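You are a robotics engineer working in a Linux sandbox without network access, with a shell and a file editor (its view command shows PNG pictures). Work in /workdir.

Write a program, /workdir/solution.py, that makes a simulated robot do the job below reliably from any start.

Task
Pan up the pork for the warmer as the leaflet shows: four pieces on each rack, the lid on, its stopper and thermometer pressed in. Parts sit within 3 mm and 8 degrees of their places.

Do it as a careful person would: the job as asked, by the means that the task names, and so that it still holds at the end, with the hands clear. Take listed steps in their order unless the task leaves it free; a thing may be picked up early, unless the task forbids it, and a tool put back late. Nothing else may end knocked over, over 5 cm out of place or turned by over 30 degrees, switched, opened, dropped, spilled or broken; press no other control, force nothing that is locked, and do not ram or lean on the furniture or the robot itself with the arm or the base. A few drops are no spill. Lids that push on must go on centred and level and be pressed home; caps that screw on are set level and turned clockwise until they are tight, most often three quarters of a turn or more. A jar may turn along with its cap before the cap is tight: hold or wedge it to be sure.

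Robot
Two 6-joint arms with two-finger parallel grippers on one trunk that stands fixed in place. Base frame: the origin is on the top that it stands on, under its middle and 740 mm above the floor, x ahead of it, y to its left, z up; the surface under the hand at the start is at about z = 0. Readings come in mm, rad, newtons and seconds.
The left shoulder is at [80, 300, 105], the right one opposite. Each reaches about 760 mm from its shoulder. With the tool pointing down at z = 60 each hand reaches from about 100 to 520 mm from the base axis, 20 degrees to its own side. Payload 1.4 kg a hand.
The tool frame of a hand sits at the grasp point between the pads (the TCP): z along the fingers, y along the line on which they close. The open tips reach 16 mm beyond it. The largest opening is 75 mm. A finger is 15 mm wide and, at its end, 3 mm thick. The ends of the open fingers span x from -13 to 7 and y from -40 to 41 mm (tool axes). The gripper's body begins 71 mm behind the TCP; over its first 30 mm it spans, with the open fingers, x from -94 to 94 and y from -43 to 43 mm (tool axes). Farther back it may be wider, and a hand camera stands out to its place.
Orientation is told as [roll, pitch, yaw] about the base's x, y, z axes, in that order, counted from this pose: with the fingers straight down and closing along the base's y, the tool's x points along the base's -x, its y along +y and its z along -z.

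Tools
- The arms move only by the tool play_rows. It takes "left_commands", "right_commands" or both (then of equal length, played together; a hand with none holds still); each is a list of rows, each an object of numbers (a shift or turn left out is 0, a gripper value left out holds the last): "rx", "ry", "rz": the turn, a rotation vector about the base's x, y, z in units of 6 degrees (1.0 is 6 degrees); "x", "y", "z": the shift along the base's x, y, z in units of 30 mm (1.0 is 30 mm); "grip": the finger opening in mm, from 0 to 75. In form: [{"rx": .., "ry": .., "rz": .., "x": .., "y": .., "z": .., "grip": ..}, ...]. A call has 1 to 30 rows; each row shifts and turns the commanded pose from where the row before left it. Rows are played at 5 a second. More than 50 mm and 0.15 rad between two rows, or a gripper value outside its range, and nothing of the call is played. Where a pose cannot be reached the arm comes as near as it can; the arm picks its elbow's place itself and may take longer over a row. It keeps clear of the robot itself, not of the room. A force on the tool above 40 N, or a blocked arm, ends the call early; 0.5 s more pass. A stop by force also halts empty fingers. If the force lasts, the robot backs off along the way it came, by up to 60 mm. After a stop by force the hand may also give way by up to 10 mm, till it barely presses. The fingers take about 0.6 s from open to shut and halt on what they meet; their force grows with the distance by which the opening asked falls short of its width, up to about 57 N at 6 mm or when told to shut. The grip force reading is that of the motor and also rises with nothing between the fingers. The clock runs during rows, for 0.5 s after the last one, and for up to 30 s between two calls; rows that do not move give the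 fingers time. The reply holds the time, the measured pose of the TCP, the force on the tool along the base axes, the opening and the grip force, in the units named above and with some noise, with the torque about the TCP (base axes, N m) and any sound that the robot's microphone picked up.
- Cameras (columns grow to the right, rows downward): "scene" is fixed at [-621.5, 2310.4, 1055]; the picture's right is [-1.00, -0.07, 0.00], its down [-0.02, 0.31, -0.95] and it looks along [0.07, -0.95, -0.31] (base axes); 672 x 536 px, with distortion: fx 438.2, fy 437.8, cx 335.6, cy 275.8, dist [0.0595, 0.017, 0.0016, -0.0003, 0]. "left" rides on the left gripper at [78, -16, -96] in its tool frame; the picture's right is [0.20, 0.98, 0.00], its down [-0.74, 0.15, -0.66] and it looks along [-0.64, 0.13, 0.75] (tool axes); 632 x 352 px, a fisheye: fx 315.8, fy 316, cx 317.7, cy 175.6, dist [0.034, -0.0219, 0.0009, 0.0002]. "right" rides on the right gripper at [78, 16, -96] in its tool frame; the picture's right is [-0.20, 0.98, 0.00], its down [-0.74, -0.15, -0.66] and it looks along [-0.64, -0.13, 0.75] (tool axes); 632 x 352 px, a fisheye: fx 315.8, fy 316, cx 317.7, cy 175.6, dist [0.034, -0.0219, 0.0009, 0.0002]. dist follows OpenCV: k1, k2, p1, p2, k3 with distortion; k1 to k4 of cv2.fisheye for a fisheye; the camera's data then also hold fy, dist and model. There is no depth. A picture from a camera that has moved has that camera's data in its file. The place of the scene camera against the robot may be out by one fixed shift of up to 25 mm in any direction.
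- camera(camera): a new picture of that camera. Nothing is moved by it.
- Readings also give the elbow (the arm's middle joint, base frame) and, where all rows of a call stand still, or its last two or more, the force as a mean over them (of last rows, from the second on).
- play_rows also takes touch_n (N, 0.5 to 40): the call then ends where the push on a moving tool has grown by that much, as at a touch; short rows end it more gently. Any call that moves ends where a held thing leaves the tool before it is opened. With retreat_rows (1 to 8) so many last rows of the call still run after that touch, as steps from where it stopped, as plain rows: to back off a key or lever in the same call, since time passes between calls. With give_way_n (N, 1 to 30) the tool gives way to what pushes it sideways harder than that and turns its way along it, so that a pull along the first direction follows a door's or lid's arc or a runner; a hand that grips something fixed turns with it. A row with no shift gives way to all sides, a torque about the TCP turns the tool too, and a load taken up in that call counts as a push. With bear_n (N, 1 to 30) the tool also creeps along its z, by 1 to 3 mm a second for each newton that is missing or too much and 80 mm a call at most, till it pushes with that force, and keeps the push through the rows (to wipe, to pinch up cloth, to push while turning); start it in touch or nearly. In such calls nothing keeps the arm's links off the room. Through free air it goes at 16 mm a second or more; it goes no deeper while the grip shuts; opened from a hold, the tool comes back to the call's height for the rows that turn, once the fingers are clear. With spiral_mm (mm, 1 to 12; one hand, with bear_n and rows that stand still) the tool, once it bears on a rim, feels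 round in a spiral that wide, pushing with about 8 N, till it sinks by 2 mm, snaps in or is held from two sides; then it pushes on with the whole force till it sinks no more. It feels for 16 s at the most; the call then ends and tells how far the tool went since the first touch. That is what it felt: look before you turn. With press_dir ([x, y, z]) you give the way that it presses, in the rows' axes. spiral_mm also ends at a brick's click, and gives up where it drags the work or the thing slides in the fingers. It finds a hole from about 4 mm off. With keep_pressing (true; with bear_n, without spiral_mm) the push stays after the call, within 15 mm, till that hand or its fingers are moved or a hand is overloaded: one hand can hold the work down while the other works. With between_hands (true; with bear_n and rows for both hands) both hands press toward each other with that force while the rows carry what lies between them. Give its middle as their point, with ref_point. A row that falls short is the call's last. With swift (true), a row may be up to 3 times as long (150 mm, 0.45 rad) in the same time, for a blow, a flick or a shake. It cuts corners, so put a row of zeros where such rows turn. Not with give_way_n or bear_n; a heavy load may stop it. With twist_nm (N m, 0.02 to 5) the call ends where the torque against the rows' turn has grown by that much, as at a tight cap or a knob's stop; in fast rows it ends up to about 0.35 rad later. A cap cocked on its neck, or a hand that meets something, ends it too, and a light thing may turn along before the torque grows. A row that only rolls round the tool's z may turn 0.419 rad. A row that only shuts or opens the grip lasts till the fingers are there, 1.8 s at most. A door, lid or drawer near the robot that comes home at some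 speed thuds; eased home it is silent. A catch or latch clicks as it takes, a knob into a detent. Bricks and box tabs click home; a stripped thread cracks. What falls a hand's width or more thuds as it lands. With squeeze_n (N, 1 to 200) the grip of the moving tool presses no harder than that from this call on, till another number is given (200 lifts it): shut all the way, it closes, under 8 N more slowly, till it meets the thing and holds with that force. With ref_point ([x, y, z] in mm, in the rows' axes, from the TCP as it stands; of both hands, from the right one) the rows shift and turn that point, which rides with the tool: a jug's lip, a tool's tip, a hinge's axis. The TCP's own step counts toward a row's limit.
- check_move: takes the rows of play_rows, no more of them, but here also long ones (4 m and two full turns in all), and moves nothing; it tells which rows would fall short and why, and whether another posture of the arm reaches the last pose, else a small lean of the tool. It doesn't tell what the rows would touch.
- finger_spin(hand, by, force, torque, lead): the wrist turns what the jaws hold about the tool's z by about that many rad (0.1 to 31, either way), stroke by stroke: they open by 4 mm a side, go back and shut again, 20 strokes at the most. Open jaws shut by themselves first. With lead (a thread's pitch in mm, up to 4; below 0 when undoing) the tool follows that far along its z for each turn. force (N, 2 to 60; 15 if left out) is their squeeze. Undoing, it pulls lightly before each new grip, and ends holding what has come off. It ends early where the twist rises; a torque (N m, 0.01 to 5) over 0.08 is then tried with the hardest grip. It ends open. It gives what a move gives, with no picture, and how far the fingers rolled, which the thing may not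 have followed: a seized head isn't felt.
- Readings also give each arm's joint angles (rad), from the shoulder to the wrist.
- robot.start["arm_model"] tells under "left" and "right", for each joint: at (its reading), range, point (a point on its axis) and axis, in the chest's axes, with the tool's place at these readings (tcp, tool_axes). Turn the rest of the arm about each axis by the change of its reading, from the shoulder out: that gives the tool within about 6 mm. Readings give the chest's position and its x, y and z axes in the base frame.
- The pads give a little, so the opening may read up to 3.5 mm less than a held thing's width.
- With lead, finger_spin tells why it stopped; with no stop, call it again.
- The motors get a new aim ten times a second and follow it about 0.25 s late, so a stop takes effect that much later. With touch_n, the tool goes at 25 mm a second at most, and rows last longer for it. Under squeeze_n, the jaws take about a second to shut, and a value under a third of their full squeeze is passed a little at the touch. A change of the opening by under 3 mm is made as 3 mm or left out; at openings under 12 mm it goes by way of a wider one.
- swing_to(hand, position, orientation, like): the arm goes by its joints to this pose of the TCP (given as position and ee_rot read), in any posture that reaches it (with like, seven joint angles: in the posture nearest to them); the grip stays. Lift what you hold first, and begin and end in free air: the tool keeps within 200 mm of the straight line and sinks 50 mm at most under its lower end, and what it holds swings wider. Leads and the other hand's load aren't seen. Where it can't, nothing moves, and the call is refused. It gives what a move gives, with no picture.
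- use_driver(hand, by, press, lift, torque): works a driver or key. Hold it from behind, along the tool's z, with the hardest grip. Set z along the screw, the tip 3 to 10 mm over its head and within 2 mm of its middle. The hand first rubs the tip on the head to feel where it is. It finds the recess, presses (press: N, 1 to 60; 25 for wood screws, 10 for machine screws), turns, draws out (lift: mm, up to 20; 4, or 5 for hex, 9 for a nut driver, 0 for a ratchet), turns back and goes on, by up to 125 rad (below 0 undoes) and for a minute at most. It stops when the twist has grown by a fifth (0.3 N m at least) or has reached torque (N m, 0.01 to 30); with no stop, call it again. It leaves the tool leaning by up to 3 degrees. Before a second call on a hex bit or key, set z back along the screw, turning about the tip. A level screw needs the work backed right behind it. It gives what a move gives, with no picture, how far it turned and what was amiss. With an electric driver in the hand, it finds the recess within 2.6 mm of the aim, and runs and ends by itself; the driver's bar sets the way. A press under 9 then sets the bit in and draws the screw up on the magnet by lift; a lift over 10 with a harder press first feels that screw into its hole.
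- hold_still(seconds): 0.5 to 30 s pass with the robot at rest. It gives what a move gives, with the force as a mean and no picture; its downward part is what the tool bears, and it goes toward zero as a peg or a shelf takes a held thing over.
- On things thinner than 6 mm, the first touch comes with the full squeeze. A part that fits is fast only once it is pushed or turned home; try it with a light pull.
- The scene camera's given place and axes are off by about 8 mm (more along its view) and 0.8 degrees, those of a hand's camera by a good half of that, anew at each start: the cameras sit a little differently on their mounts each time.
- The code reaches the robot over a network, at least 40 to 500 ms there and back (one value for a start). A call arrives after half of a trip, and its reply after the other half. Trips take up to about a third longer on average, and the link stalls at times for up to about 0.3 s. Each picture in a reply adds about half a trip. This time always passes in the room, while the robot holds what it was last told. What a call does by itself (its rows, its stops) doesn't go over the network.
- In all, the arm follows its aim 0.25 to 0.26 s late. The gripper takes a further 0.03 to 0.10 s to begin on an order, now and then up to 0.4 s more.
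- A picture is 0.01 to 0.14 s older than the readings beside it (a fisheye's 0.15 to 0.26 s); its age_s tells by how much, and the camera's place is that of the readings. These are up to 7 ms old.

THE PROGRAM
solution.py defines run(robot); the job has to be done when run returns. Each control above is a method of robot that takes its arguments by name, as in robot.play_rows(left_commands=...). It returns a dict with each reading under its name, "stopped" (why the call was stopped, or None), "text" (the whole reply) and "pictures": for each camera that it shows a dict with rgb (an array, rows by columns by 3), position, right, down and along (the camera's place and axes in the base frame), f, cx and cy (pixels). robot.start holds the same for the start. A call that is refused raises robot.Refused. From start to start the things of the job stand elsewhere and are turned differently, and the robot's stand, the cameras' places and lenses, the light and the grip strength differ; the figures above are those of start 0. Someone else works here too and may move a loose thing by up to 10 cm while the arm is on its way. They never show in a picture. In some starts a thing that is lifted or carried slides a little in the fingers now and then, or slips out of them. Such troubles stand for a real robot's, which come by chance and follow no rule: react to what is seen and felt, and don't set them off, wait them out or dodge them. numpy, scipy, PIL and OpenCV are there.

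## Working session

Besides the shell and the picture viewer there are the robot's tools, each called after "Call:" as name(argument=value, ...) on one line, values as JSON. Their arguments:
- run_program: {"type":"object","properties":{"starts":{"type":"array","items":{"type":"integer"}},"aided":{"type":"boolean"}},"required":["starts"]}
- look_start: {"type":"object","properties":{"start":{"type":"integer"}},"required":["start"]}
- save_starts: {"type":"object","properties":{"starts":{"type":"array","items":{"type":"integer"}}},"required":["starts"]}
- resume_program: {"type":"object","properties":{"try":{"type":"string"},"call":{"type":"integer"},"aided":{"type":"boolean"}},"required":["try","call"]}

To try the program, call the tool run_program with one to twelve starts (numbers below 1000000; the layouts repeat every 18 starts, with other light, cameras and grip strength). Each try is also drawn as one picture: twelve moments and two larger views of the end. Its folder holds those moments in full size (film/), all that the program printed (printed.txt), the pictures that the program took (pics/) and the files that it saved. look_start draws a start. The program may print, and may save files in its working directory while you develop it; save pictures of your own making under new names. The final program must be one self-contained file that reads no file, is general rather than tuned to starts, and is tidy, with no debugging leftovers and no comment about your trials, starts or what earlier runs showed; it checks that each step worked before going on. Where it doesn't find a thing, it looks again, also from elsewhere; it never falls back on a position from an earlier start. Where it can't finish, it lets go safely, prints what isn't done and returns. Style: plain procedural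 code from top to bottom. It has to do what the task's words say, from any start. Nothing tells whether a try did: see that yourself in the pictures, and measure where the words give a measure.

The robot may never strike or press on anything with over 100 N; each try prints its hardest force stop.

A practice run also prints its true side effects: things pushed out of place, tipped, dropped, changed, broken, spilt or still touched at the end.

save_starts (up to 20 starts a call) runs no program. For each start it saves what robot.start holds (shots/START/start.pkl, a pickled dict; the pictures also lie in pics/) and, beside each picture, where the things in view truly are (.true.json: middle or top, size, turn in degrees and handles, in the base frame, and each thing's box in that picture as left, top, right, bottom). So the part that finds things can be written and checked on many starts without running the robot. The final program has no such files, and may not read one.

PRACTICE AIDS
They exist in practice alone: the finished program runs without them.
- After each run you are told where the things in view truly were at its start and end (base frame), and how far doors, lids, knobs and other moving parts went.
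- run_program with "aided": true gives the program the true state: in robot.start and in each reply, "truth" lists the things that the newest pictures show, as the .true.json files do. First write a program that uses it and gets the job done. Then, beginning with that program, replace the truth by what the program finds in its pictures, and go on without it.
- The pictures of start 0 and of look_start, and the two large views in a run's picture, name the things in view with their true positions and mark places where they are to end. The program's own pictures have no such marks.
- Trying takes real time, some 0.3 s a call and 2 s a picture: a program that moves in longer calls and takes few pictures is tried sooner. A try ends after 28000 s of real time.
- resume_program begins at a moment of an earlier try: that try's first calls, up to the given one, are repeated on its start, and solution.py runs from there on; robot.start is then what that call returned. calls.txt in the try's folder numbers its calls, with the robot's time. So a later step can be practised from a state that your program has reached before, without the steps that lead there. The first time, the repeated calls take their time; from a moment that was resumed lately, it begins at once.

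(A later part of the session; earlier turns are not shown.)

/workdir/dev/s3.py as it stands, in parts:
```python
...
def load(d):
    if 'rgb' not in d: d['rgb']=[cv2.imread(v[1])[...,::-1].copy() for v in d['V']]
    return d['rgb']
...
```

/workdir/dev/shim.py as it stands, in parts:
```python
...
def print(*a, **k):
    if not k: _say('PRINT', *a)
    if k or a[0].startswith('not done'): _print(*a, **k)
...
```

```bash
cd /workdir; ls runs/033_start119 | head -20; cat dev/last.py; cat dev/full.py; OMP_NUM_THREADS=1 python3 dev/last.py end 033
```

```text
calls.txt
film
film.png
pics
printed.txt
solution.py
import sys,glob,cv2,numpy as np
# last.py run n : the last n hand pictures ; last.py run lo hi [step]: pictures by index
def show(files,cols=3,out='/workdir/v/a.jpg',s=.8):
    ims=[]
    for f in files:
        im=cv2.resize(cv2.imread(f),None,fx=s,fy=s,interpolation=cv2.INTER_AREA);cv2.putText(im,f.split('start')[-1].replace('/pics/',' ')[:-4],(4,im.shape[0]-6),0,.55,(0,255,255),2);ims.append(im)
    while len(ims)%cols: ims.append(ims[0]*0)
    cv2.imwrite(out,np.vstack([np.hstack(ims[i:i+cols]) for i in range(0,len(ims),cols)]),[1,88])
def files(run): return sorted([f for f in glob.glob(f'/workdir/runs/{run}/pics/*.png') if 'scene' not in f],key=lambda f:int(f.split('/')[-1].split('_')[0]))
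if __name__=='__main__':
    if sys.argv[1]=='end': show([files(d.split('/')[-1])[-1] for d in sorted(glob.glob(f'/workdir/runs/{sys.argv[2]}_*'))])
    else:
        F=files(sys.argv[1]);print(len(F))
        show(F[-int(sys.argv[2]):] if len(sys.argv)==3 else F[int(sys.argv[2]):int(sys.argv[3]):int(sys.argv[4]) if len(sys.argv)>4 else 1],*( (4,'/workdir/v/a.jpg',.62) if len(sys.argv)>3 else ()))
from lib import *
import last,sys,glob
out=[]
for d in sorted(glob.glob(f'/workdir/runs/{sys.argv[1]}_*')):
    F=last.files(d.split('/')[-1]);best=None;got=[]
    for f in F[::-1]:
        rgb=cv2.imread(f)[...,::-1].copy();m=(channels(rgb)[MEAT]>.5).astype(np.uint8);m=cv2.morphologyEx(m,cv2.MORPH_OPEN,np.ones((7,7)))
        n,_,st,_=cv2.connectedComponentsWithStats(m);a=st[1:,4]
        if a.sum()>14000: got.append((a.sum(),f))
        if len(got)==3: break
    out.append(max(got)[1])
last.show(out)
```

View /workdir/v/a.jpg

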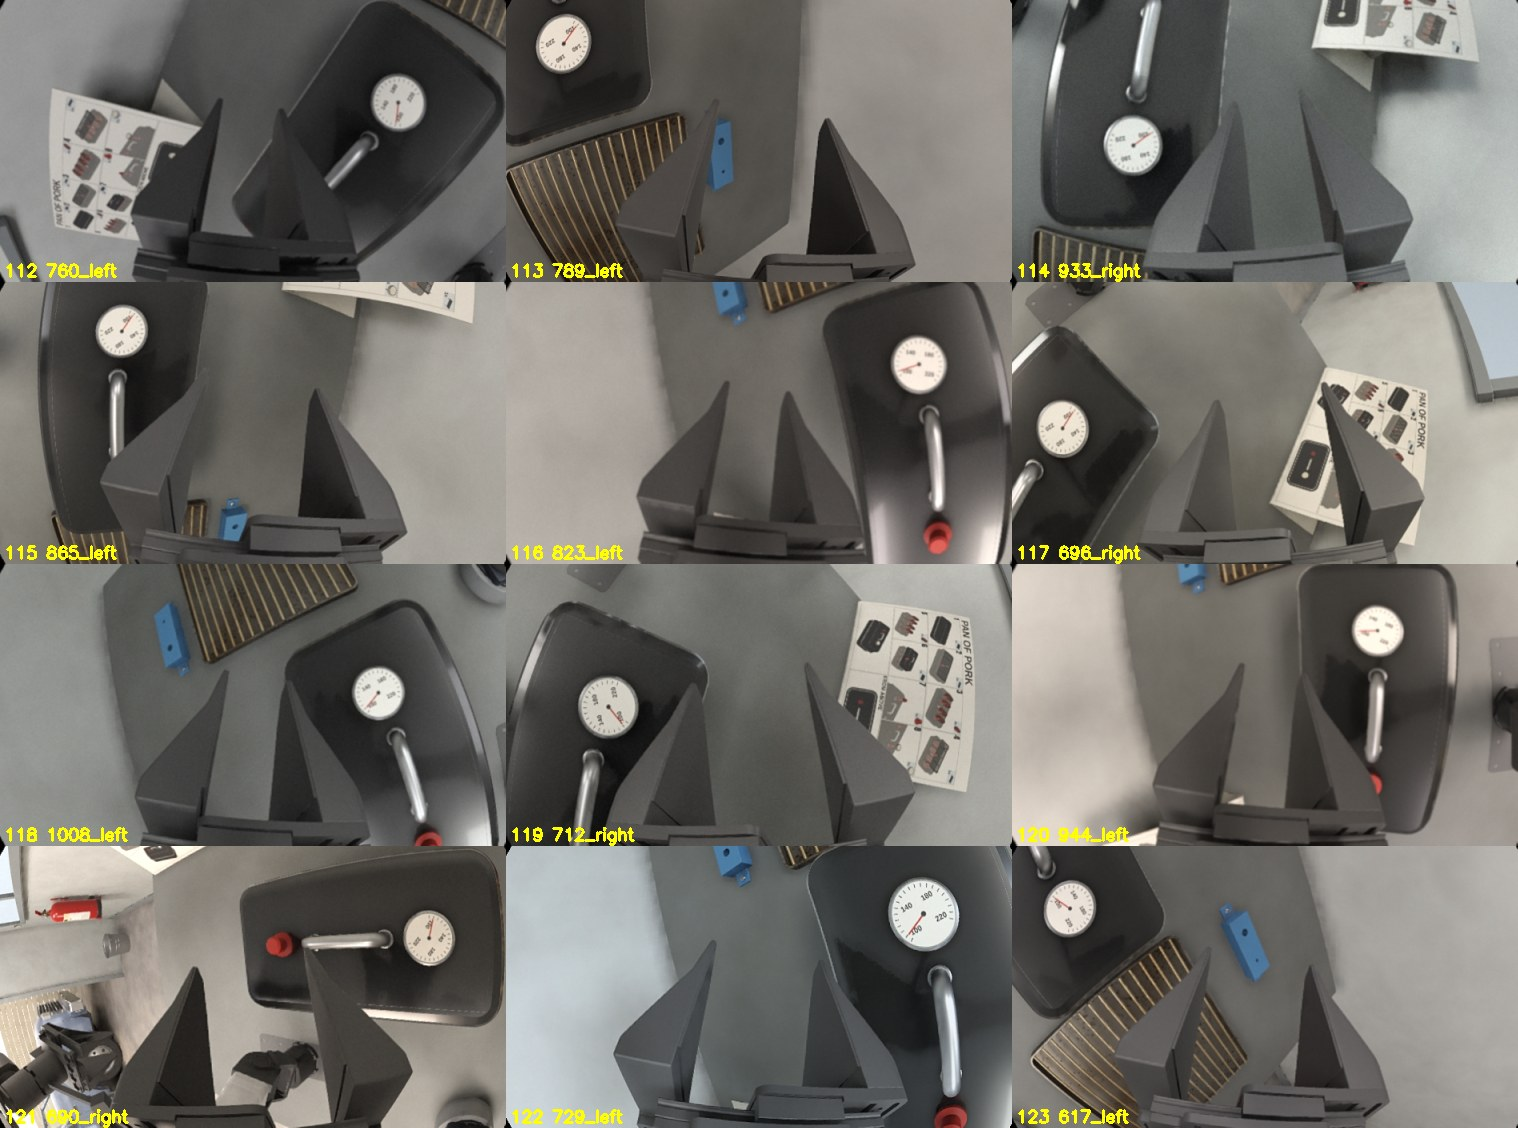

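```bash
cd /workdir; cat dev/shim.py | head -120; for d in runs/031_* ; do echo $d; grep -h "PLACED" $d/dev.txt | grep -i "lid\|stopper\|therm"; done | head -70
```

```text
# ---- development shim
import pickle as _pk, time as _tm, io as _io, os as _os, traceback as _tb
_RESUME = None
_MODE = None
_CAP = 1500
_KINDS = {k.name: k for k in WANTED}
_NAME = {'pan': 'small roaster pan', 'low rack': 'low pan rack', 'tall rack': 'tall pan rack', 'lid': 'domed pan lid', 'grate': 'cooling grate', 'pork': 'pork piece', 'stopper': 'vent stopper', 'thermometer': 'pan thermometer', 'leaflet': 'leaflet'}
class _P(_pk.Pickler):
    def persistent_id(s, o):
        if o is Record: return 'Record'
        if isinstance(o, _Proxy): return 'robot'
        if isinstance(o, Record) and hasattr(o, 'slabs'): return o.name
def _dumps(w):
    b = _io.BytesIO(); _P(b).dump(w); return b.getvalue()
def _loads(b, robot=None):
    u = _pk.Unpickler(_io.BytesIO(b)); u.persistent_load = lambda k: Record if k == 'Record' else robot if k == 'robot' else _KINDS[k]; return u.load()
_D = Record(world=None, robot=None, out=None, clock=0)
def _say(*a):
    if _D.out: print(f'[{_D.robot.n} {_D.clock:.0f}s]', *a, file=_D.out, flush=True)
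class _Proxy:
    def __init__(s, robot):
        s._r = robot; s.start = robot.start; s.Refused = robot.Refused; s.n = 0; s.truth = []; s.all = []
        s.f = open('log.pkl', 'wb'); s._put('start', {}, robot.start)
    def _put(s, name, args, r):
        d = {k: v for k, v in r.items() if k != 'pictures'}
        d['pictures'] = {h: {k: v for k, v in p.items() if k != 'rgb'} for h, p in r.get('pictures', {}).items()}
        if name == 'camera' and _D.world is not None and hasattr(_D.world, 'table'): d['world'] = _dumps(_D.world)
        if name == 'camera': s.truth = r.get('truth', []); s.all = s.truth + s.all
        _D.clock = r.get('clock', _D.clock); s.last = d
        _pk.dump((s.n, name, args, d), s.f); s.f.flush()
    def __getattr__(s, name):
        def call(**k):
            s.n += 1
            if _D.clock > _CAP: _say('CAP'); _print('dev cap'); raise SystemExit
            try: r = getattr(s._r, name)(**k)
            except s.Refused as e:
                _say('REFUSED', name, e); raise
            s._put(name, k, r)
            if r.get('stopped') or 'out of reach' in r.get('text', '') or 'heard' in r.get('text', ''): _say('  TEXT', r.get('stopped'), '|', [l for l in r['text'].split('\n') if not l.startswith(('left_', 'right_', 'chest', 'clock', 'left joints', 'right joints', 'stopped'))], [r[h + '_wrist_force'] for h in SIDE if h + '_commands' in k])
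            return r
        return call
def _true(w, t, pool=None):
    c = middle(t.kind, w.gauge @ t.pose)
    us = [u for u in (pool or _D.robot.truth) if u['name'] == _NAME.get(t.kind.name)]
    return min(us, key=lambda u: length(c - u['centre'])) if us else None
def _err(w, t, pool=None):
    u = _true(w, t, pool)
    if u is None: return 'no truth'
    p = w.gauge @ t.pose; e = middle(t.kind, p) - u['centre']; dy = ((heading(p) / DEG - u['yaw'] + 90) % 180 - 90) * (t.kind.period > 0)
    return f"err {(turn(2, -heading(p))[:3, :3] @ e).round(1)} yaw {dy:.1f} tilt {np.arccos(min(p[2, 2], 1)) / DEG:.0f}/{u['tilt']}"
def _true_misfit(w, t):
    u, v = _true(w, t), _true(w, t.place.parent, _D.robot.all)
    if u is None or v is None: return ''
    y = heading(w.gauge @ t.place.parent.pose); y += ((v['yaw'] * DEG - y + np.pi / 2) % np.pi - np.pi / 2) * (abs((v['yaw'] * DEG - y + np.pi / 2) % np.pi - np.pi / 2) > .7 * DEG)
    rel = turn(2, -y)[:3, :3] @ (np.array(u['centre']) - v['centre'])
    return f"TRUE off {(rel[:2] - t.place.offset[:2, 3]).round(1)} z {u['foot_top_z']} yaw {(u['yaw'] - (y + heading(t.place.offset)) / DEG + 90) % 180 - 90:.0f} tilt {u['tilt']}"
def _wrap(name):
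    def deco(f):
        g = globals()[name]; globals()[name] = lambda *a, **k: f(g, *a, **k)
    return deco
@_wrap('new_world')
def _(g, robot):
    _D.world = g(robot); _D.world.gauge = np.eye(4)
    if _RESUME:
        f = open(_RESUME[0] + '/log.pkl', 'rb')
        while True:
            n, name, a, d = _pk.load(f)
            if n > _RESUME[1]: break
            if 'world' in d: b = d['world']
            if n == _RESUME[1]: break
        _D.world = _loads(b, robot)
        _D.world.clock = 0
        for t in _D.world.things: vars(t).setdefault('handled', False); vars(t).setdefault('misses', 0); vars(t).setdefault('shape_odds', 1.0)
        _D.world.pan = _D.world.things[0]
        if 'left_position' in robot.start: note(_D.world, robot.start)
    return _D.world
@_wrap('steps_of_the_leaflet')
def _(g, w):
    if hasattr(w, 'steps'): return w.steps
    return g(w)[4:] if _MODE in ('lid', 'drop') else g(w)
@_wrap('survey')
def _(g, w):
    if _RESUME: return
    g(w); A, B = [], []
    for t in w.things:
        if t.pose is not None and t.kind in (PAN, GRATE, LOW_RACK, TALL_RACK, LID) and _true(w, t, _D.robot.all): A.append(t.pose[:2, 3]); B.append(_true(w, t, _D.robot.all)['centre'][:2])
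    if len(A) > 2:
        A = np.array(A); B = np.array(B); a = A - A.mean(0); b = B - B.mean(0)
        w.gauge = shift(*B.mean(0)) @ turn(2, np.arctan2((a[:, 0] * b[:, 1] - a[:, 1] * b[:, 0]).sum(), (a * b).sum())) @ shift(*-A.mean(0))
    _say('SURVEY cpu %.0f' % _tm.process_time(), [t.kind.name for t in missing(w)])
    for t in w.things:
        if t.pose is not None: _say('   ', t.kind.name, t.pose[:3, 3].round(), round(heading(t.pose) / DEG), _err(w, t, _D.robot.all))
@_wrap('attempt')
def _(g, w, p):
    T = p.thing.pose @ p.grasp; u = _true(w, p.thing, _D.robot.all)
    _say('PLAN', p.arm.hand, p.thing.kind.name, w.things.index(p.thing), p.thing.pose[:3, 3].round(), '->', pose_of(p.place)[:3, 3].round(), ('TIP%+d' % (p.roll / DEG) if p.roll else '' if p.place.parent else 'RELAY'), 'cost %.1f lean %.0f tilt %.0f' % (p.cost, np.arccos(-T[2, 2]) / DEG, np.arcsin(T[2, 1]) / DEG), 'true', u and u['tilt'], 'cpu %.0f' % _tm.process_time())
    return g(w, p)
@_wrap('clearing')
def _(g, w, t):
    r = g(w, t); _say('CLEARING', t.kind.name, len(r)); return r
@_wrap('note_pinch')
def _(g, arm, t):
    b = roll_odds(t); g(arm, t); _say('  PINCH', arm.opening, (100 * b).round().astype(int), (100 * roll_odds(t)).round().astype(int))
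_fits = []
@_wrap('examine')
def _(g, w, v, t, *a):
    f = g(w, v, t, *a); _fits.append((t, f)); return f
@_wrap('refit_grip')
def _(g, w, v, t):
    before = t.grip; r = g(w, v, t); d = difference(t.grip, before); _say('  held', r, d[:3].round(1), (d[3:] / DEG).round(1), _err(w, t)); return r
@_wrap('track_grip')
def _(g, v, t):
    r = g(v, t); d = difference(t.grip @ inverse(t.first_grip), np.eye(4)); _say('  track', r, d[[0, 2]].round(1), round(d[4] / DEG), _err(_D.world, t)); return r
@_wrap('note_mottle')
def _(g, w, arm, t):
    r = g(w, arm, t); _say('  mottle', r, len(t.marks), _err(w, t)); return r
@_wrap('press')
def _(g, w, arm, *a):
runs/031_start221
[657 1080s] PLACED lid [2.7 1.4 1.8] TRUE off [-1. -0.] z [55.0, 168.0] yaw 0 tilt 0
[696 1153s] PLACED stopper [1.2 1.2 0.5] TRUE off [-0.5  0.4] z [126.0, 155.0] yaw -30 tilt 0
[727 1204s] PLACED stopper [0.6 0.  0.5] TRUE off [-0.5  0.3] z [125.0, 154.0] yaw -29 tilt 0
[763 1270s] PLACED thermometer [1.5 0.  0.2] TRUE off [0.5 1.3] z [112.0, 151.0] yaw -69 tilt 0
runs/031_start222
[718 1100s] PLACED lid [2.5 0.6 1.3] TRUE off [-1.2 -0.8] z [55.0, 168.0] yaw 1 tilt 0
[789 1227s] PLACED stopper [0.6 0.1 0.6] TRUE off [-0.3  0.1] z [125.0, 154.0] yaw -14 tilt 0
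[829 1297s] PLACED thermometer [2.6 0.1 0.3] TRUE off [0.5 0.6] z [112.0, 151.0] yaw -76 tilt 0
runs/031_start223
[653 1264s] PLACED lid [0.5 0.1 0.8] TRUE off [ 1. -2.] z [55.0, 168.0] yaw 0 tilt 0
[694 1335s] PLACED stopper [0.6 0.1 0.3] TRUE off [-0.5  0.6] z [125.0, 154.0] yaw -28 tilt 0
[801 1599s] PLACED thermometer [0.4 0.1 0.1] TRUE off [-0.5  1.2] z [112.0, 151.0] yaw 30 tilt 0
runs/031_start224
[641 1234s] PLACED lid [3.9 0.9 1.3] TRUE off [-1.  0.] z [55.0, 168.0] yaw -0 tilt 0
[709 1382s] PLACED stopper [0.3 0.1 0.5] TRUE off [ 0.5 -0.5] z [125.0, 154.0] yaw -64 tilt 0
[750 1466s] PLACED thermometer [0.5 0.3 0.1] TRUE off [ 0.5 -0.3] z [112.0, 151.0] yaw 9 tilt 0
runs/031_start225
[703 1135s] PLACED lid [0.8 0.9 0.4] TRUE off [-2.   0.9] z [55.0, 168.0] yaw 1 tilt 0
[742 1206s] PLACED stopper [0.2 1.  0.5] TRUE off [0.5 0.1] z [125.0, 154.0] yaw -47 tilt 0
[782 1274s] PLACED thermometer [1.2 0.7 0.4] TRUE off [0.5 0. ] z [112.0, 151.0] yaw -27 tilt 0
runs/031_start226
[708 1280s] PLACED lid [1.4 0.8 0.4] TRUE off [-1.  0.] z [55.0, 168.0] yaw 0 tilt 0
runs/031_start227
[624 1123s] PLACED lid [1.5 1.3 1.4] TRUE off [1.1 0.9] z [55.0, 168.0] yaw 0 tilt 0
[662 1195s] PLACED stopper [1.8 0.6 0.2] TRUE off [0.2 0.5] z [125.0, 154.0] yaw -14 tilt 0
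[704 1268s] PLACED thermometer [0.1 0.7 0.6] TRUE off [-0.1  0.5] z [112.0, 151.0] yaw 73 tilt 0
runs/031_start228
[915 1375s] PLACED lid [0.2 1.5 1.2] TRUE off [-1.2  0.8] z [55.0, 168.0] yaw 1 tilt 0
[952 1431s] PLACED stopper [1.4 0.2 0.5] TRUE off [-0.2 -1.9] z [125.0, 154.0] yaw 86 tilt 0
[1024 1568s] PLACED thermometer [0.4 0.4 0.2] TRUE off [0.3 0.6] z [112.0, 151.0] yaw 64 tilt 0
runs/031_start229
[649 1028s] PLACED lid [1.  1.9 0.7] TRUE off [-2.  0.] z [55.0, 168.0] yaw 1 tilt 0
[688 1111s] PLACED stopper [1.4 0.3 0.1] TRUE off [0.5 0.2] z [125.0, 154.0] yaw 19 tilt 0
[753 1218s] PLACED thermometer [1.  0.8 0.5] TRUE off [-0.5 -0. ] z [112.0, 151.0] yaw 51 tilt 0
runs/031_start230
[743 1181s] PLACED lid [1.5 0.  1.6] TRUE off [-1. -1.] z [55.0, 168.0] yaw -0 tilt 0
[779 1241s] PLACED stopper [0.2 0.5 0.5] TRUE off [-0.5  0. ] z [125.0, 154.0] yaw 13 tilt 0
[822 1315s] PLACED thermometer [3.7 2.2 2.3] TRUE off [0.5 1. ] z [112.0, 151.0] yaw -70 tilt 0
runs/031_start231
[502 828s] PLACED lid [1.9 3.3 0.8] TRUE off [0. 0.] z [55.0, 168.0] yaw 0 tilt 0
[540 901s] PLACED stopper [0.2 0.4 0.5] TRUE off [0.5 0.1] z [125.0, 154.0] yaw 64 tilt 0
[575 963s] PLACED thermometer [3.4 0.5 0.2] TRUE off [1.5 0.8] z [112.0, 151.0] yaw -1 tilt 0
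runs/031_start232
[594 1049s] PLACED lid [1.  0.6 0.7] TRUE off [0. 1.] z [55.0, 168.0] yaw 0 tilt 0
[634 1122s] PLACED stopper [0.8 0.6 0.2] TRUE off [ 0.5 -0.6] z [125.0, 154.0] yaw -73 tilt 0
[677 1200s] PLACED thermometer [0.3 0.1 0.1] TRUE off [0.5 0.9] z [112.0, 151.0] yaw -60 tilt 0
```

```bash
cd /workdir; cat src/b_models.py | sed -n 1,162p; cat src/h_move.py
```

```text
# ------------------------------------------------------------------ models of the things

GREY, MEAT, RED, BLUE, FLESH, MOTTLE, GRAIN = range(7)


def strip(corners, spacing, radius=0.0, bright=0, face=(0, 0), up=UP, channel=GREY):
    """Edge samples along a polyline.

    A row holds the point, the tangent, the brighter side, the direction that it shows to, the radius
    if it is a bright bar, and the picture channel.  Sides count outward from a counterclockwise loop.
    """
    corners = np.array(corners, float)
    steps = np.diff(corners, axis=0)
    ends = np.r_[0, np.cumsum(length(steps))]
    count = max(round(ends[-1] / spacing), 1)
    places = (np.arange(count) + 0.5) * ends[-1] / count
    index = np.searchsorted(ends, places) - 1
    tangents = unit(steps[index])
    outward = unit(np.cross(tangents, up))
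    points = corners[index] + (places - ends[index])[:, None] * tangents
    return np.column_stack([points, tangents, bright * outward, face[0] * outward + face[1] * np.array(up),
                            np.full(count, radius), np.full(count, channel)])


def loop(half_x, half_y, corner, z, x=0.0, y=0.0):
    """A closed counterclockwise rectangle with round corners."""
    arcs = []
    for quarter, signs in enumerate([(1, 1), (-1, 1), (-1, -1), (1, -1)]):
        angles = (quarter + np.linspace(0, 1, 7)) * np.pi / 2
        centre = np.multiply(signs, (half_x - corner, half_y - corner)) + (x, y)
        arcs.append(np.c_[centre + corner * np.c_[np.cos(angles), np.sin(angles)], np.full(7, z)])
    return np.vstack(arcs + [arcs[0][:1]])


def ring(radius, z, x=0.0, y=0.0):
    return loop(radius, radius, radius, z, x, y)


def slab(half_x, half_y, corner, low, high, x=0.0, y=0.0, wall=np.inf):
    """An upright solid over a rounded rectangle; hollow if a wall thickness is given."""
    return np.array([x, y, (low + high) / 2, half_x - corner, half_y - corner, (high - low) / 2, corner, wall])


def distance_to(solids, points, beyond):
    """Signed distance from points to the nearest of the (pose, slabs) solids, exact up to beyond."""
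    flat = points.reshape(-1, 3)
    nearest = np.full(len(flat), beyond + 1.0)
    for pose, slabs in solids:
        local = (flat - pose[:3, 3]) @ pose[:3, :3]
        size = slabs[:, 3:6] + slabs[:, 6:7] * [1, 1, 0] + beyond
        close = np.all((local > (slabs[:, :3] - size).min(0)) & (local < (slabs[:, :3] + size).max(0)), 1)
        if close.any():
            x, y, z = np.moveaxis(np.abs(local[close, None] - slabs[:, :3]) - slabs[:, 3:6], -1, 0)
            side = np.hypot(np.maximum(x, 0), np.maximum(y, 0)) + np.minimum(np.maximum(x, y), 0) - slabs[:, 6]
            side = np.maximum(side, -side - slabs[:, 7])
            gap = np.hypot(np.maximum(side, 0), np.maximum(z, 0)) + np.minimum(np.maximum(side, z), 0)
            nearest[close] = np.minimum(nearest[close], gap.min(1))
    return nearest.reshape(points.shape[:-1])


def tipped(bodies, degrees):
    """The pose in which these bodies touch the ground when they are tipped so far."""
    pose = turn(0, degrees * DEG)
    return shift(z=-carry(pose, np.vstack(bodies))[:, 2].min()) @ pose


def model(name, slabs, edges=(), bodies=(), toppled=(), **options):
    """A kind of thing; its origin lies on the surface that it stands on.

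    slabs fill its volume, edges are its visible lines, and bodies are convex parts known by their outline.
    sketch, if given, stands in for both in the search.  twins are the moves after which it looks much the same.
    toppled are the angles at which it comes to rest when it falls over.
    """
    traits = dict(channel=GREY, roughness=0.3, spacing=3.0, needed=0.45, period=np.pi, opaque=True, mass=0.02,
                  sketch=[], twins=[], rests=[shift()] + [tipped(bodies, degrees) for degrees in toppled])
    return Record(name=name, slabs=np.array(slabs), edges=np.vstack([np.zeros((0, 14)), *edges]), bodies=list(bodies),
                  **{**traits, **options})


def rack_model(name, deck, half_width):
    """Wires along x at the height deck, raised cross bars, a tab in the middle and four legs."""
    bars = (-133.6, -73.5, 73.5, 133.6)
    edges = [strip([(-128, y, deck), (128, y, deck)], 8 if abs(y) == 60 else 24, 1.2) for y in range(-60, 61, 12)]
    edges += [strip([(x, -56, deck + 6.9), (x, 56, deck + 6.9)], 4, 1.5) for x in bars]
    edges += [strip([(0, -22, deck + 32.3), (0, 22, deck + 32.3)], 4, 2)]
    slabs = [slab(136, 62, 0, deck - 2, deck + 1.5), slab(2, 25, 0, deck, deck + 33)]
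    slabs += [slab(1.5, 62, 0, deck, deck + 8.5, x) for x in bars]
    slabs += [slab(2, 2, 0, 0, deck, x, y) for x in (-116, 116) for y in (2 - half_width, half_width - 2)]
    return model(name, slabs, edges, mass=0.15, twins=[shift(y=12 * wires) for wires in (-3, -2, -1, 1, 2, 3)])


def lathe(*profile):
    """Corners of a round convex body from (radius, z) pairs."""
    return np.vstack([ring(radius, z) for radius, z in profile])


def skin(profile, spacing):
    """Samples all over a loaf that is given by the half length, half width and height of its contours."""
    parts = []
    for low, high in zip(profile, profile[1:]):
        _, out, up = high - low
        count = round(np.hypot(out, up) / spacing)
        for x, y, z in low + np.outer(np.arange(count) + 0.5, high - low) / count:
            parts.append(strip(loop(x, y, y, z), spacing, face=unit(np.array([up, -out]))))
    return np.vstack(parts)


PAN_FLOOR, LOW_DECK, TALL_DECK, GRATE_TOP = 4.0, 7.9, 60.4, 18.0
GROMMET_X, GROMMET_Z, HANDLE_Z = 73.5, 78.5, 105.0
PORK_BOX, PORK_AXIS = np.array([104.0, 45.5]), 21.0
PORK_PROFILE = np.array([(30, 1, 0), (41, 12, 0.3), (46, 17, 2.5), (50.3, 19.5, 10), (50.4, 20.5, 20), (44, 17.5, 32),
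                         (33, 10.5, 38.6), (23, 0.5, 40)])
PAN = model("pan",
            [slab(158, 92, 39, 55, 60, wall=9), slab(151, 86, 34, 0, 55, wall=5), slab(145, 80, 30, 0, PAN_FLOOR)],
            [strip(loop(149.3, 83, 31, 59.8), 7, bright=1), strip(loop(157.6, 91.9, 39.7, 59.3), 7),
             strip(loop(146.6, 81.4, 29.6, 2.2), 7, bright=1, face=(1, -0.25))], needed=0.4)
LOW_RACK = rack_model("low rack", LOW_DECK, 62.5)
TALL_RACK = rack_model("tall rack", TALL_DECK, 76)
LID = model("lid",
            [slab(157, 91, 39, 0, 8), slab(148, 82, 30, 8, 40), slab(145, 79, 27, 40, 68), slab(137, 71, 20, 68, 76),
             slab(40, 6, 6, 99, 112), slab(6, 6, 6, 76, 99, -34), slab(6, 6, 6, 76, 99, 34)],
            [strip([(-24, 0, HANDLE_Z), (24, 0, HANDLE_Z)], 3, 6)]
            + [strip(ring(8, 80.2, x), 3, bright=-1, face=(1, 0.1)) for x in (-34, 34)]
            + [strip(ring(radius, z, side * GROMMET_X), spacing, bright=bright) for side, radius, z, spacing, bright in
               ((-1, 11.3, GROMMET_Z, 3, -1), (-1, 6, 77.2, 2.4, 1),
                (1, 9.1, GROMMET_Z, 3, -1), (1, 2.6, 77.2, 1.6, 1))],
            [loop(157, 91.2, 39.5, 5.5),
             np.vstack([loop(144.6 + more, 78.7 + more, 27 + more, z)
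                        for more, z in ((3.9, 7), (0, 59), (-2.8, 65.7), (-14, 74.7))])],
            sketch=[strip(loop(157, 91.2, 39.5, 5.5), 16), strip(loop(142, 76, 24, 66), 24),
                    strip([(-30, 0, HANDLE_Z), (30, 0, HANDLE_Z)], 2, 6)]
            + [strip(ring(10, GROMMET_Z, x), 3, bright=-1) for x in (-GROMMET_X, GROMMET_X)],
            twins=[turn(2, np.pi)], spacing=7.0, needed=0.4, mass=0.45)
GRATE = model("grate", [slab(152, 140, 8, 0, 13.5), slab(149, 128, 0, 13.5, GRATE_TOP)],
              [strip([(-146, y, 17), (146, y, 17)], 20, 1.5) for y in np.linspace(-126.4, 126.4, 15)]
              + [strip(loop(151, 137.4, 4, 11.4), 8)], needed=0.35, opaque=False)
PORK = model("pork", [slab(50, 21.5, 20, 0, 28), slab(44, 16, 15, 28, 40)],
             bodies=[np.vstack([loop(x, y, y, z) for x, y, z in PORK_PROFILE[2:-1]])], skin=skin(PORK_PROFILE, 2.5),
             channel=MEAT, roughness=2.0, spacing=4.0, needed=0.4, mass=0.1)
STOPPER = model("stopper", [slab(5.3, 5.3, 5.3, 0, 8), slab(13, 13, 13, 8, 12), slab(8.5, 8.5, 8.5, 12, 28.5)],
                bodies=[lathe((4.7, 0), (5.4, 1), (5.4, 7.9)), lathe((13, 7.9), (13, 10.9), (7.7, 13)),
                        lathe((7.7, 13), (8.7, 25.9), (7.3, 27.9))],
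                toppled=(47, 106), channel=RED, spacing=1.5, period=0.0)
THERMOMETER = model("thermometer",
                    [slab(2.2, 2.2, 2.2, 0, 21.5), slab(7.5, 7.5, 7.5, 21.5, 25.5), slab(21, 21, 21, 25.5, 38)],
                    [strip(ring(18.8, 37.7), 1, bright=-1, face=(0, 1)), strip(ring(21, 35.6), 4, face=(1, -0.5)),
                     strip(ring(20.2, 25.8), 1.5, bright=-1, face=(-0.7, -1))],
                    [lathe((2.2, 0), (2.2, 22)), lathe((7.5, 21.5), (7.5, 26)),
                     lathe((19.7, 25.5), (21, 27.6), (21, 35.5), (19.1, 37.7))],
                    sketch=[strip(ring(18.8, 37.7), 2, bright=-1)], toppled=(56, 90, 180),
                    spacing=2.0, needed=0.35, period=0.0)
HELD_THERMOMETER = model("held thermometer", THERMOMETER.slabs,
                         [strip(ring(19.1, 37.7), 2.5, bright=-1, face=(0, 1)),
                          strip(ring(21, 35.6), 3, face=(1, -0.5))],
                         THERMOMETER.bodies, spacing=1.5, needed=0.21)
HOLDER = model("holder", [slab(60, 22, 0, 0, 30), slab(81, 11, 0, 0, 5)],
               bodies=[np.vstack([loop(58.5, 20.5, 0, z) for z in (0, 30)])], channel=BLUE, roughness=1.0, needed=0.35)
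LEAFLET = model("leaflet", [slab(212, 96 - z / 4, 0, z, z + 45, y=z / 4) for z in range(0, 265, 45)],
                [strip([(-210, -94, 3), (210, -94, 3), (210, 42, 265), (-210, 42, 265), (-210, -94, 3)], 12,
                       bright=-1, up=(0, -0.89, 0.46))], roughness=2.0, needed=0.35, period=2 * np.pi)


# ------------------------------------------------------------------ moves

ROW_KEYS, ROW_UNIT = ("x", "y", "z", "rx", "ry", "rz"), np.array([30, 30, 30, 6 * DEG, 6 * DEG, 6 * DEG])
PARKED = np.array([-1.3, -0.3, 1.5, 1.4, 1.57, 0.0])
STIFFNESS = np.array([80, 80, 80, 10, 10, 10])


def send(world, arm, steps, opening=None, **options):
    """Play up to 30 shifts and turns of the tool."""
    grip = {} if opening is None else {"grip": float(opening)}
    rows = [dict(zip(ROW_KEYS, (step / ROW_UNIT).tolist()), **grip) for step in steps]
    try:
        return note(world, world.robot.play_rows(**{arm.hand + "_commands": rows}, **options))
    except world.robot.Refused as refusal:
        raise Setback(f"a move was refused: {refusal}") from refusal


def shortfall(reply):
    return max(map(float, re.findall(r"short by ([\d.]+) mm", reply["text"])), default=0.0)


def has_grip(arm):
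    return max(arm.family.width - 5, 2) < arm.opening < arm.family.width + 4


def play(world, arm, steps, opening=None, **options):
    """Play shifts and turns of the tool; any stop is a setback."""
    for first in range(0, len(steps), 30):
        reply = send(world, arm, steps[first:first + 30], opening, **options)
        if reply["stopped"]:
            raise Setback(f"the {arm.hand} arm was stopped: {reply['stopped']}")
        if arm.held and not has_grip(arm):
            raise Setback(f"the {arm.held.kind.name} has slipped")
        if shortfall(reply) > 6:
            raise Setback(f"the {arm.hand} arm fell short of its goal")


def weight(arm):
    return 9.81 * arm.held.kind.mass if arm.held else 0.0


def braced(arm, joints, push=0.0):
    """The angles to command so that the soft joints stay at these under the load and a push straight down."""
    frames = true_links(arm, joints)
    per_newton = (weight_torques(arm.hand, frames, 1 / 9.81) - weight_torques(arm.hand, frames)) / STIFFNESS
    return joints + np.multiply(push - weight(arm), per_newton)


def steps_through(arm, postures):
    tools = links(arm.hand, postures)[:, 6]
    return [difference(after, before) for before, after in zip(tools, tools[1:])]


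def eased(rows):
    """Shares of a way at the ends of at least this many rows, of which the first and the last are short."""
    sizes = np.r_[0, 0.5, np.ones(max(int(np.ceil(rows)) - 1, 0)), 0.5]
    return np.cumsum(sizes) / sizes.sum()


def travel(world, arm, goal, opening=None):
    """Go to a posture by a free way."""
    if joint_room(goal) < 0:
        raise Setback(f"out of the {arm.hand} arm's reach")
    for _ in range(2):
        postures = braced(arm, route(world, arm, goal, opening or 0))
        pace, steps = (32, 0.1) if arm.held else (46, 0.14), []
        for start, end in zip(postures, postures[1:]):
            shares = np.linspace(0, 1, 40)
            bits = np.reshape(steps_through(arm, start + np.outer(shares, end - start)), (-1, 2, 3))
            rows = np.r_[0, np.cumsum((length(bits) / pace).max(1))]
            shares = np.interp(eased(rows[-1]) * rows[-1], rows, shares)
            steps += steps_through(arm, start + np.outer(shares, end - start))
        play(world, arm, steps + [np.zeros(6)], opening)
        if length(steps_through(arm, np.array([arm.joints, goal]))[0][:3]) < 20:
            break


def step_to(arm, tool):
    """The shift and turn to command so that the tool truly gets to this pose."""
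    joints = joints_for(arm, tool) - arm.slack
    if joint_room(joints) < -0.03:
        raise Setback(f"out of the {arm.hand} arm's reach")
    return steps_through(arm, braced(arm, np.array([arm.joints, joints])))[0]


def slide(world, arm, tool, pace=15.0, **options):
    """Move the tool straight to a pose, by pace mm a row; gives the step that was commanded."""
    step = step_to(arm, tool)
    shares = np.diff(eased(max(length(step[:3]) / pace, length(step[3:]) / 0.06)))
    play(world, arm, np.r_[shares, 0][:, None] * step, **options)
    return step


def settle(world, arm, tool, within=0.6):
    """Take out what friction and sag have left of a move; false, and eased off again, if something is in the way."""
    lag = np.zeros(6)
    for allowed in within * np.linspace(1, 2.6, 10):
        if length(step_to(arm, tool) * [1, 1, 0.5, 40, 40, 40]) < allowed:
            break
        slide(world, arm, tool)
        lag += step_to(arm, tool)
        if length(lag[:3]) > 11:
            play(world, arm, [-lag / 3] * 3)
            return False
    return True


def grip(world, arm, opening, squeeze=200):
    play(world, arm, [np.zeros(6)], opening, squeeze_n=squeeze)


def take_weight(world, arm):
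    """Brace the arm for the thing that it has just gripped, without moving the tool."""
    postures = braced(arm, arm.joints, np.linspace(weight(arm), 0, 3)[:, None])
    play(world, arm, steps_through(arm, postures) + [np.zeros(6)])


def can_be_commanded(arm, postures, opening):
    """Which postures the robot accepts as an aim: those within its joints' ranges and clear of its own body."""
    return (joint_room(postures) > 0) & (clearance(arm, postures, FIXTURES, opening) > 6)


def press(world, arm, most):
    """Push straight down, harder and harder, and ease off again; true if something snapped home."""
    postures, snapped, done = braced(arm, arm.joints, np.arange(0, most + 1, 2)[:, None]), False, 0
    last = np.r_[can_be_commanded(arm, postures, arm.opening), False].argmin() - 1
    while not snapped and done < last:
        reply = send(world, arm, steps_through(arm, postures[done:min(done + 2, last) + 1]) + [np.zeros(6)])
        snapped = "snap" in reply["text"]
        if reply["stopped"]:
            return snapped
        if shortfall(reply) > 3:
            break
        done = min(done + 2, last)
    play(world, arm, steps_through(arm, postures[np.r_[done:0:-2, 0]]) + [np.zeros(6)])
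    return snapped


def make_room(world, arm):
    """Get the other arm out of this one's way."""
    other = other_arm(world, arm)
    if length((other.joints - PARKED) * LEVERS) > 40:
        travel(world, other, PARKED)
```

```bash
cd /workdir; cat > dev/lidtrack.py <<'EOF'
import pickle,glob,sys,numpy as np
np.set_printoptions(precision=1,suppress=True,linewidth=220)
for d in sorted(sum([glob.glob(f'/workdir/runs/{p}_*') for p in sys.argv[1:]],[])):
    try: f=open(d+'/log.pkl','rb')
    except: continue
    pan=None;seq=[];marks=[l.split()[0][1:]+':'+l.split()[3][:3] for l in open(d+'/dev.txt') if ' PLACED ' in l and l.split()[3] in('lid','stopper','thermometer')]
    while True:
        try: n,name,a,r=pickle.load(f)
        except: break
        T=r.get('truth',[]) if name=='camera' else []
        for u in T:
            if 'roaster' in u['name']: pan=u
        for u in T:
            if 'lid' in u['name'] and pan and abs(u['centre'][2]-112)<1.5 and np.hypot(*(np.array(u['centre'][:2])-pan['centre'][:2]))<10:
                y=np.radians(pan['yaw']);e=np.array(u['centre'][:2])-pan['centre'][:2];e=(round(e[0]*np.cos(y)+e[1]*np.sin(y)),round(-e[0]*np.sin(y)+e[1]*np.cos(y)))
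                if not seq or seq[-1][1]!=e: seq.append((n,e))
    if seq: print(d[-12:],' '.join(f'{n}:{e[0]},{e[1]}' for n,e in seq),'|',' '.join(marks),'| END %.1f'%np.hypot(*seq[-1][1]))
EOF
python3 dev/lidtrack.py 031 028 027; ls runs | cut -c1-3 | uniq -c | tail -14
```

```text
027_start104 616:1,0 689:2,1 | 616:lid 650:sto 689:the | END 2.2
027_start109 721:2,1 756:3,0 | 721:lid 756:sto 798:the | END 3.0
027_start200 614:0,-1 | 614:lid 652:sto 744:the | END 1.0
027_start201 585:0,-1 686:1,0 | 585:lid 621:sto 686:the | END 1.0
027_start202 486:1,1 522:0,0 561:1,0 | 486:lid 522:sto 561:the | END 1.0
027_start203 595:1,0 631:1,-1 673:2,0 | 595:lid 631:sto 673:the | END 2.0
027_start204 596:0,1 697:1,2 | 596:lid 663:sto 697:the | END 2.2
027_start205 913:-1,1 1016:-1,2 | 913:lid 1016:sto 1054:the | END 2.2
027_start206 693:-2,0 | 693:lid 759:sto | END 2.0
027_start207 692:-2,-1 | 692:lid 727:sto 770:the | END 2.2
027_start208 915:-2,1 953:-2,0 | 915:lid 953:sto 996:the | END 2.0
028_start209 73:1,2 280:2,2 | 73:lid 186:sto 280:the | END 2.8
028_start210 71:2,-2 | 71:lid 126:sto 191:the | END 2.8
028_start211 68:0,-1 148:-1,-1 269:0,-1 | 68:lid 148:sto 269:the | END 1.0
028_start212 68:0,1 128:0,-1 | 68:lid 128:sto 202:the | END 1.0
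028_start213 71:1,-2 178:1,-1 236:2,-1 | 71:lid 178:sto 236:the | END 2.2
028_start214 71:0,0 | 71:lid 126:sto 183:the | END 0.0
028_start215 116:0,-2 249:1,-2 | 116:lid 172:sto 249:the | END 2.2
028_start216 70:0,0 121:2,0 | 70:lid 121:sto 209:the | END 2.0
028_start217 73:-1,0 | 73:lid 128:sto 187:the | END 1.0
028_start218 71:0,-1 162:-2,0 | 71:lid 162:lid 244:sto 313:the | END 2.0
028_start219 70:0,0 | 70:lid 157:sto | END 0.0
028_start220 69:1,0 | 69:lid | END 1.0
031_start221 657:1,0 763:2,1 | 657:lid 696:sto 727:sto 763:the | END 2.2
031_start222 718:1,1 829:1,2 | 718:lid 789:sto 829:the | END 2.2
031_start223 653:-1,2 694:-1,1 | 653:lid 694:sto 801:the | END 1.4
031_start224 641:1,0 | 641:lid 709:sto 750:the | END 1.0
031_start225 703:-2,1 | 703:lid 742:sto 782:the | END 2.2
031_start226 708:-1,0 | 708:lid | END 1.0
031_start227 624:1,1 | 624:lid 662:sto 704:the | END 1.4
031_start228 915:-1,1 952:-1,3 | 915:lid 952:sto 1024:the | END 3.2
031_start229 649:2,0 753:3,1 | 649:lid 688:sto 753:the | END 3.2
031_start230 743:1,1 779:2,1 822:2,2 | 743:lid 779:sto 822:the | END 2.8
031_start231 502:0,0 540:0,1 575:1,2 | 502:lid 540:sto 575:the | END 2.2
031_start232 594:0,-1 634:1,-1 677:1,0 | 594:lid 634:sto 677:the | END 1.0
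      4 020
     12 021
      1 022
      1 023
     12 024
     12 025
     12 026
     12 027
     12 028
      1 029
      1 030
     12 031
      1 032
     12 033
```

```bash
cd /workdir; python3 dev/lidtrack.py 00 01 020 021 022 023 024 025 027 028 031 $(ls runs | cut -c1-3 | uniq | head -19) 2>/dev/null > /tmp/lid.txt; wc -l /tmp/lid.txt; cut -d'|' -f1 /tmp/lid.txt | tr ' ' '\n' | grep : | cut -d: -f2 | tr -d '-' | sort | uniq -c | sort -k2; ls shots | head -30 | tr '\n' ' '; python3 -c "
import json,glob
f=sorted(glob.glob('/workdir/shots/0/pics/*scene*.true.json'))[0]
for u in json.load(open(f)) if isinstance(json.load(open(f)),list) else json.load(open(f)).get('things',[]):
    if 'lid' in u['name'] or 'roaster' in u['name']: print(u)"
```

```text
0 /tmp/lid.txt
0 1 10 11 12 13 14 15 16 17 2 3 4 5 6 7 8 9 {'name': 'small roaster pan', 'centre': [322.0, 311.0, 30.0], 'size': [316.0, 184.0, 60.0], 'yaw': 178.0, 'tilt': 0, 'foot_top_z': [0.0, 60.0], 'box': [151, 326, 221, 353]}
{'name': 'domed pan lid', 'centre': [635.0, 196.0, 57.0], 'size': [314.0, 182.0, 113.0], 'yaw': 81.0, 'tilt': 0, 'foot_top_z': [0.0, 113.0], 'handles': [[635.0, 196.0, 105.0]], 'box': [113, 311, 164, 348]}
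```

```bash
cd /workdir; for p in $(ls runs | cut -c1-3 | uniq); do echo -n "$p:$(ls runs/${p}_*/log.pkl 2>/dev/null | wc -l) "; done; echo; python3 dev/lidtrack.py 024 025 2>&1 | tail -3; sed -i "s|marks=\[l.split.*|marks=[]|" dev/lidtrack.py;  python3 dev/lidtrack.py $(ls runs | cut -c1-3 | uniq) > /tmp/lid.txt; wc -l /tmp/lid.txt; cut -d'|' -f1 /tmp/lid.txt | tr ' ' '\n' | grep : | cut -d: -f2 | tr -d '-' | sort | uniq -c | sort -k2
```

```text
002:0 003:1 004:2 005:1 006:12 007:3 008:4 009:12 010:10 011:0 012:0 013:0 014:4 015:12 016:12 017:8 018:4 019:1 020:4 021:12 022:1 023:1 024:12 025:12 026:0 027:12 028:12 029:1 030:1 031:12 032:1 033:0 
/025_start91 671:-1,-1 708:0,-1 | 671:lid 708:sto 751:the | END 1.0
/025_start97 677:-2,1 716:-2,2 | 677:lid 716:sto 764:the | END 2.8
/025_start99 569:-1,0 604:0,0 | 569:lid 604:sto 649:the | END 0.0
119 /tmp/lid.txt
     24 0,0
     26 0,1
     16 0,2
      4 0,3
     35 1,0
     45 1,1
     40 1,2
      8 1,3
      1 1,4
     24 2,0
     37 2,1
     22 2,2
      2 2,3
      8 3,0
     13 3,1
      2 3,2
```

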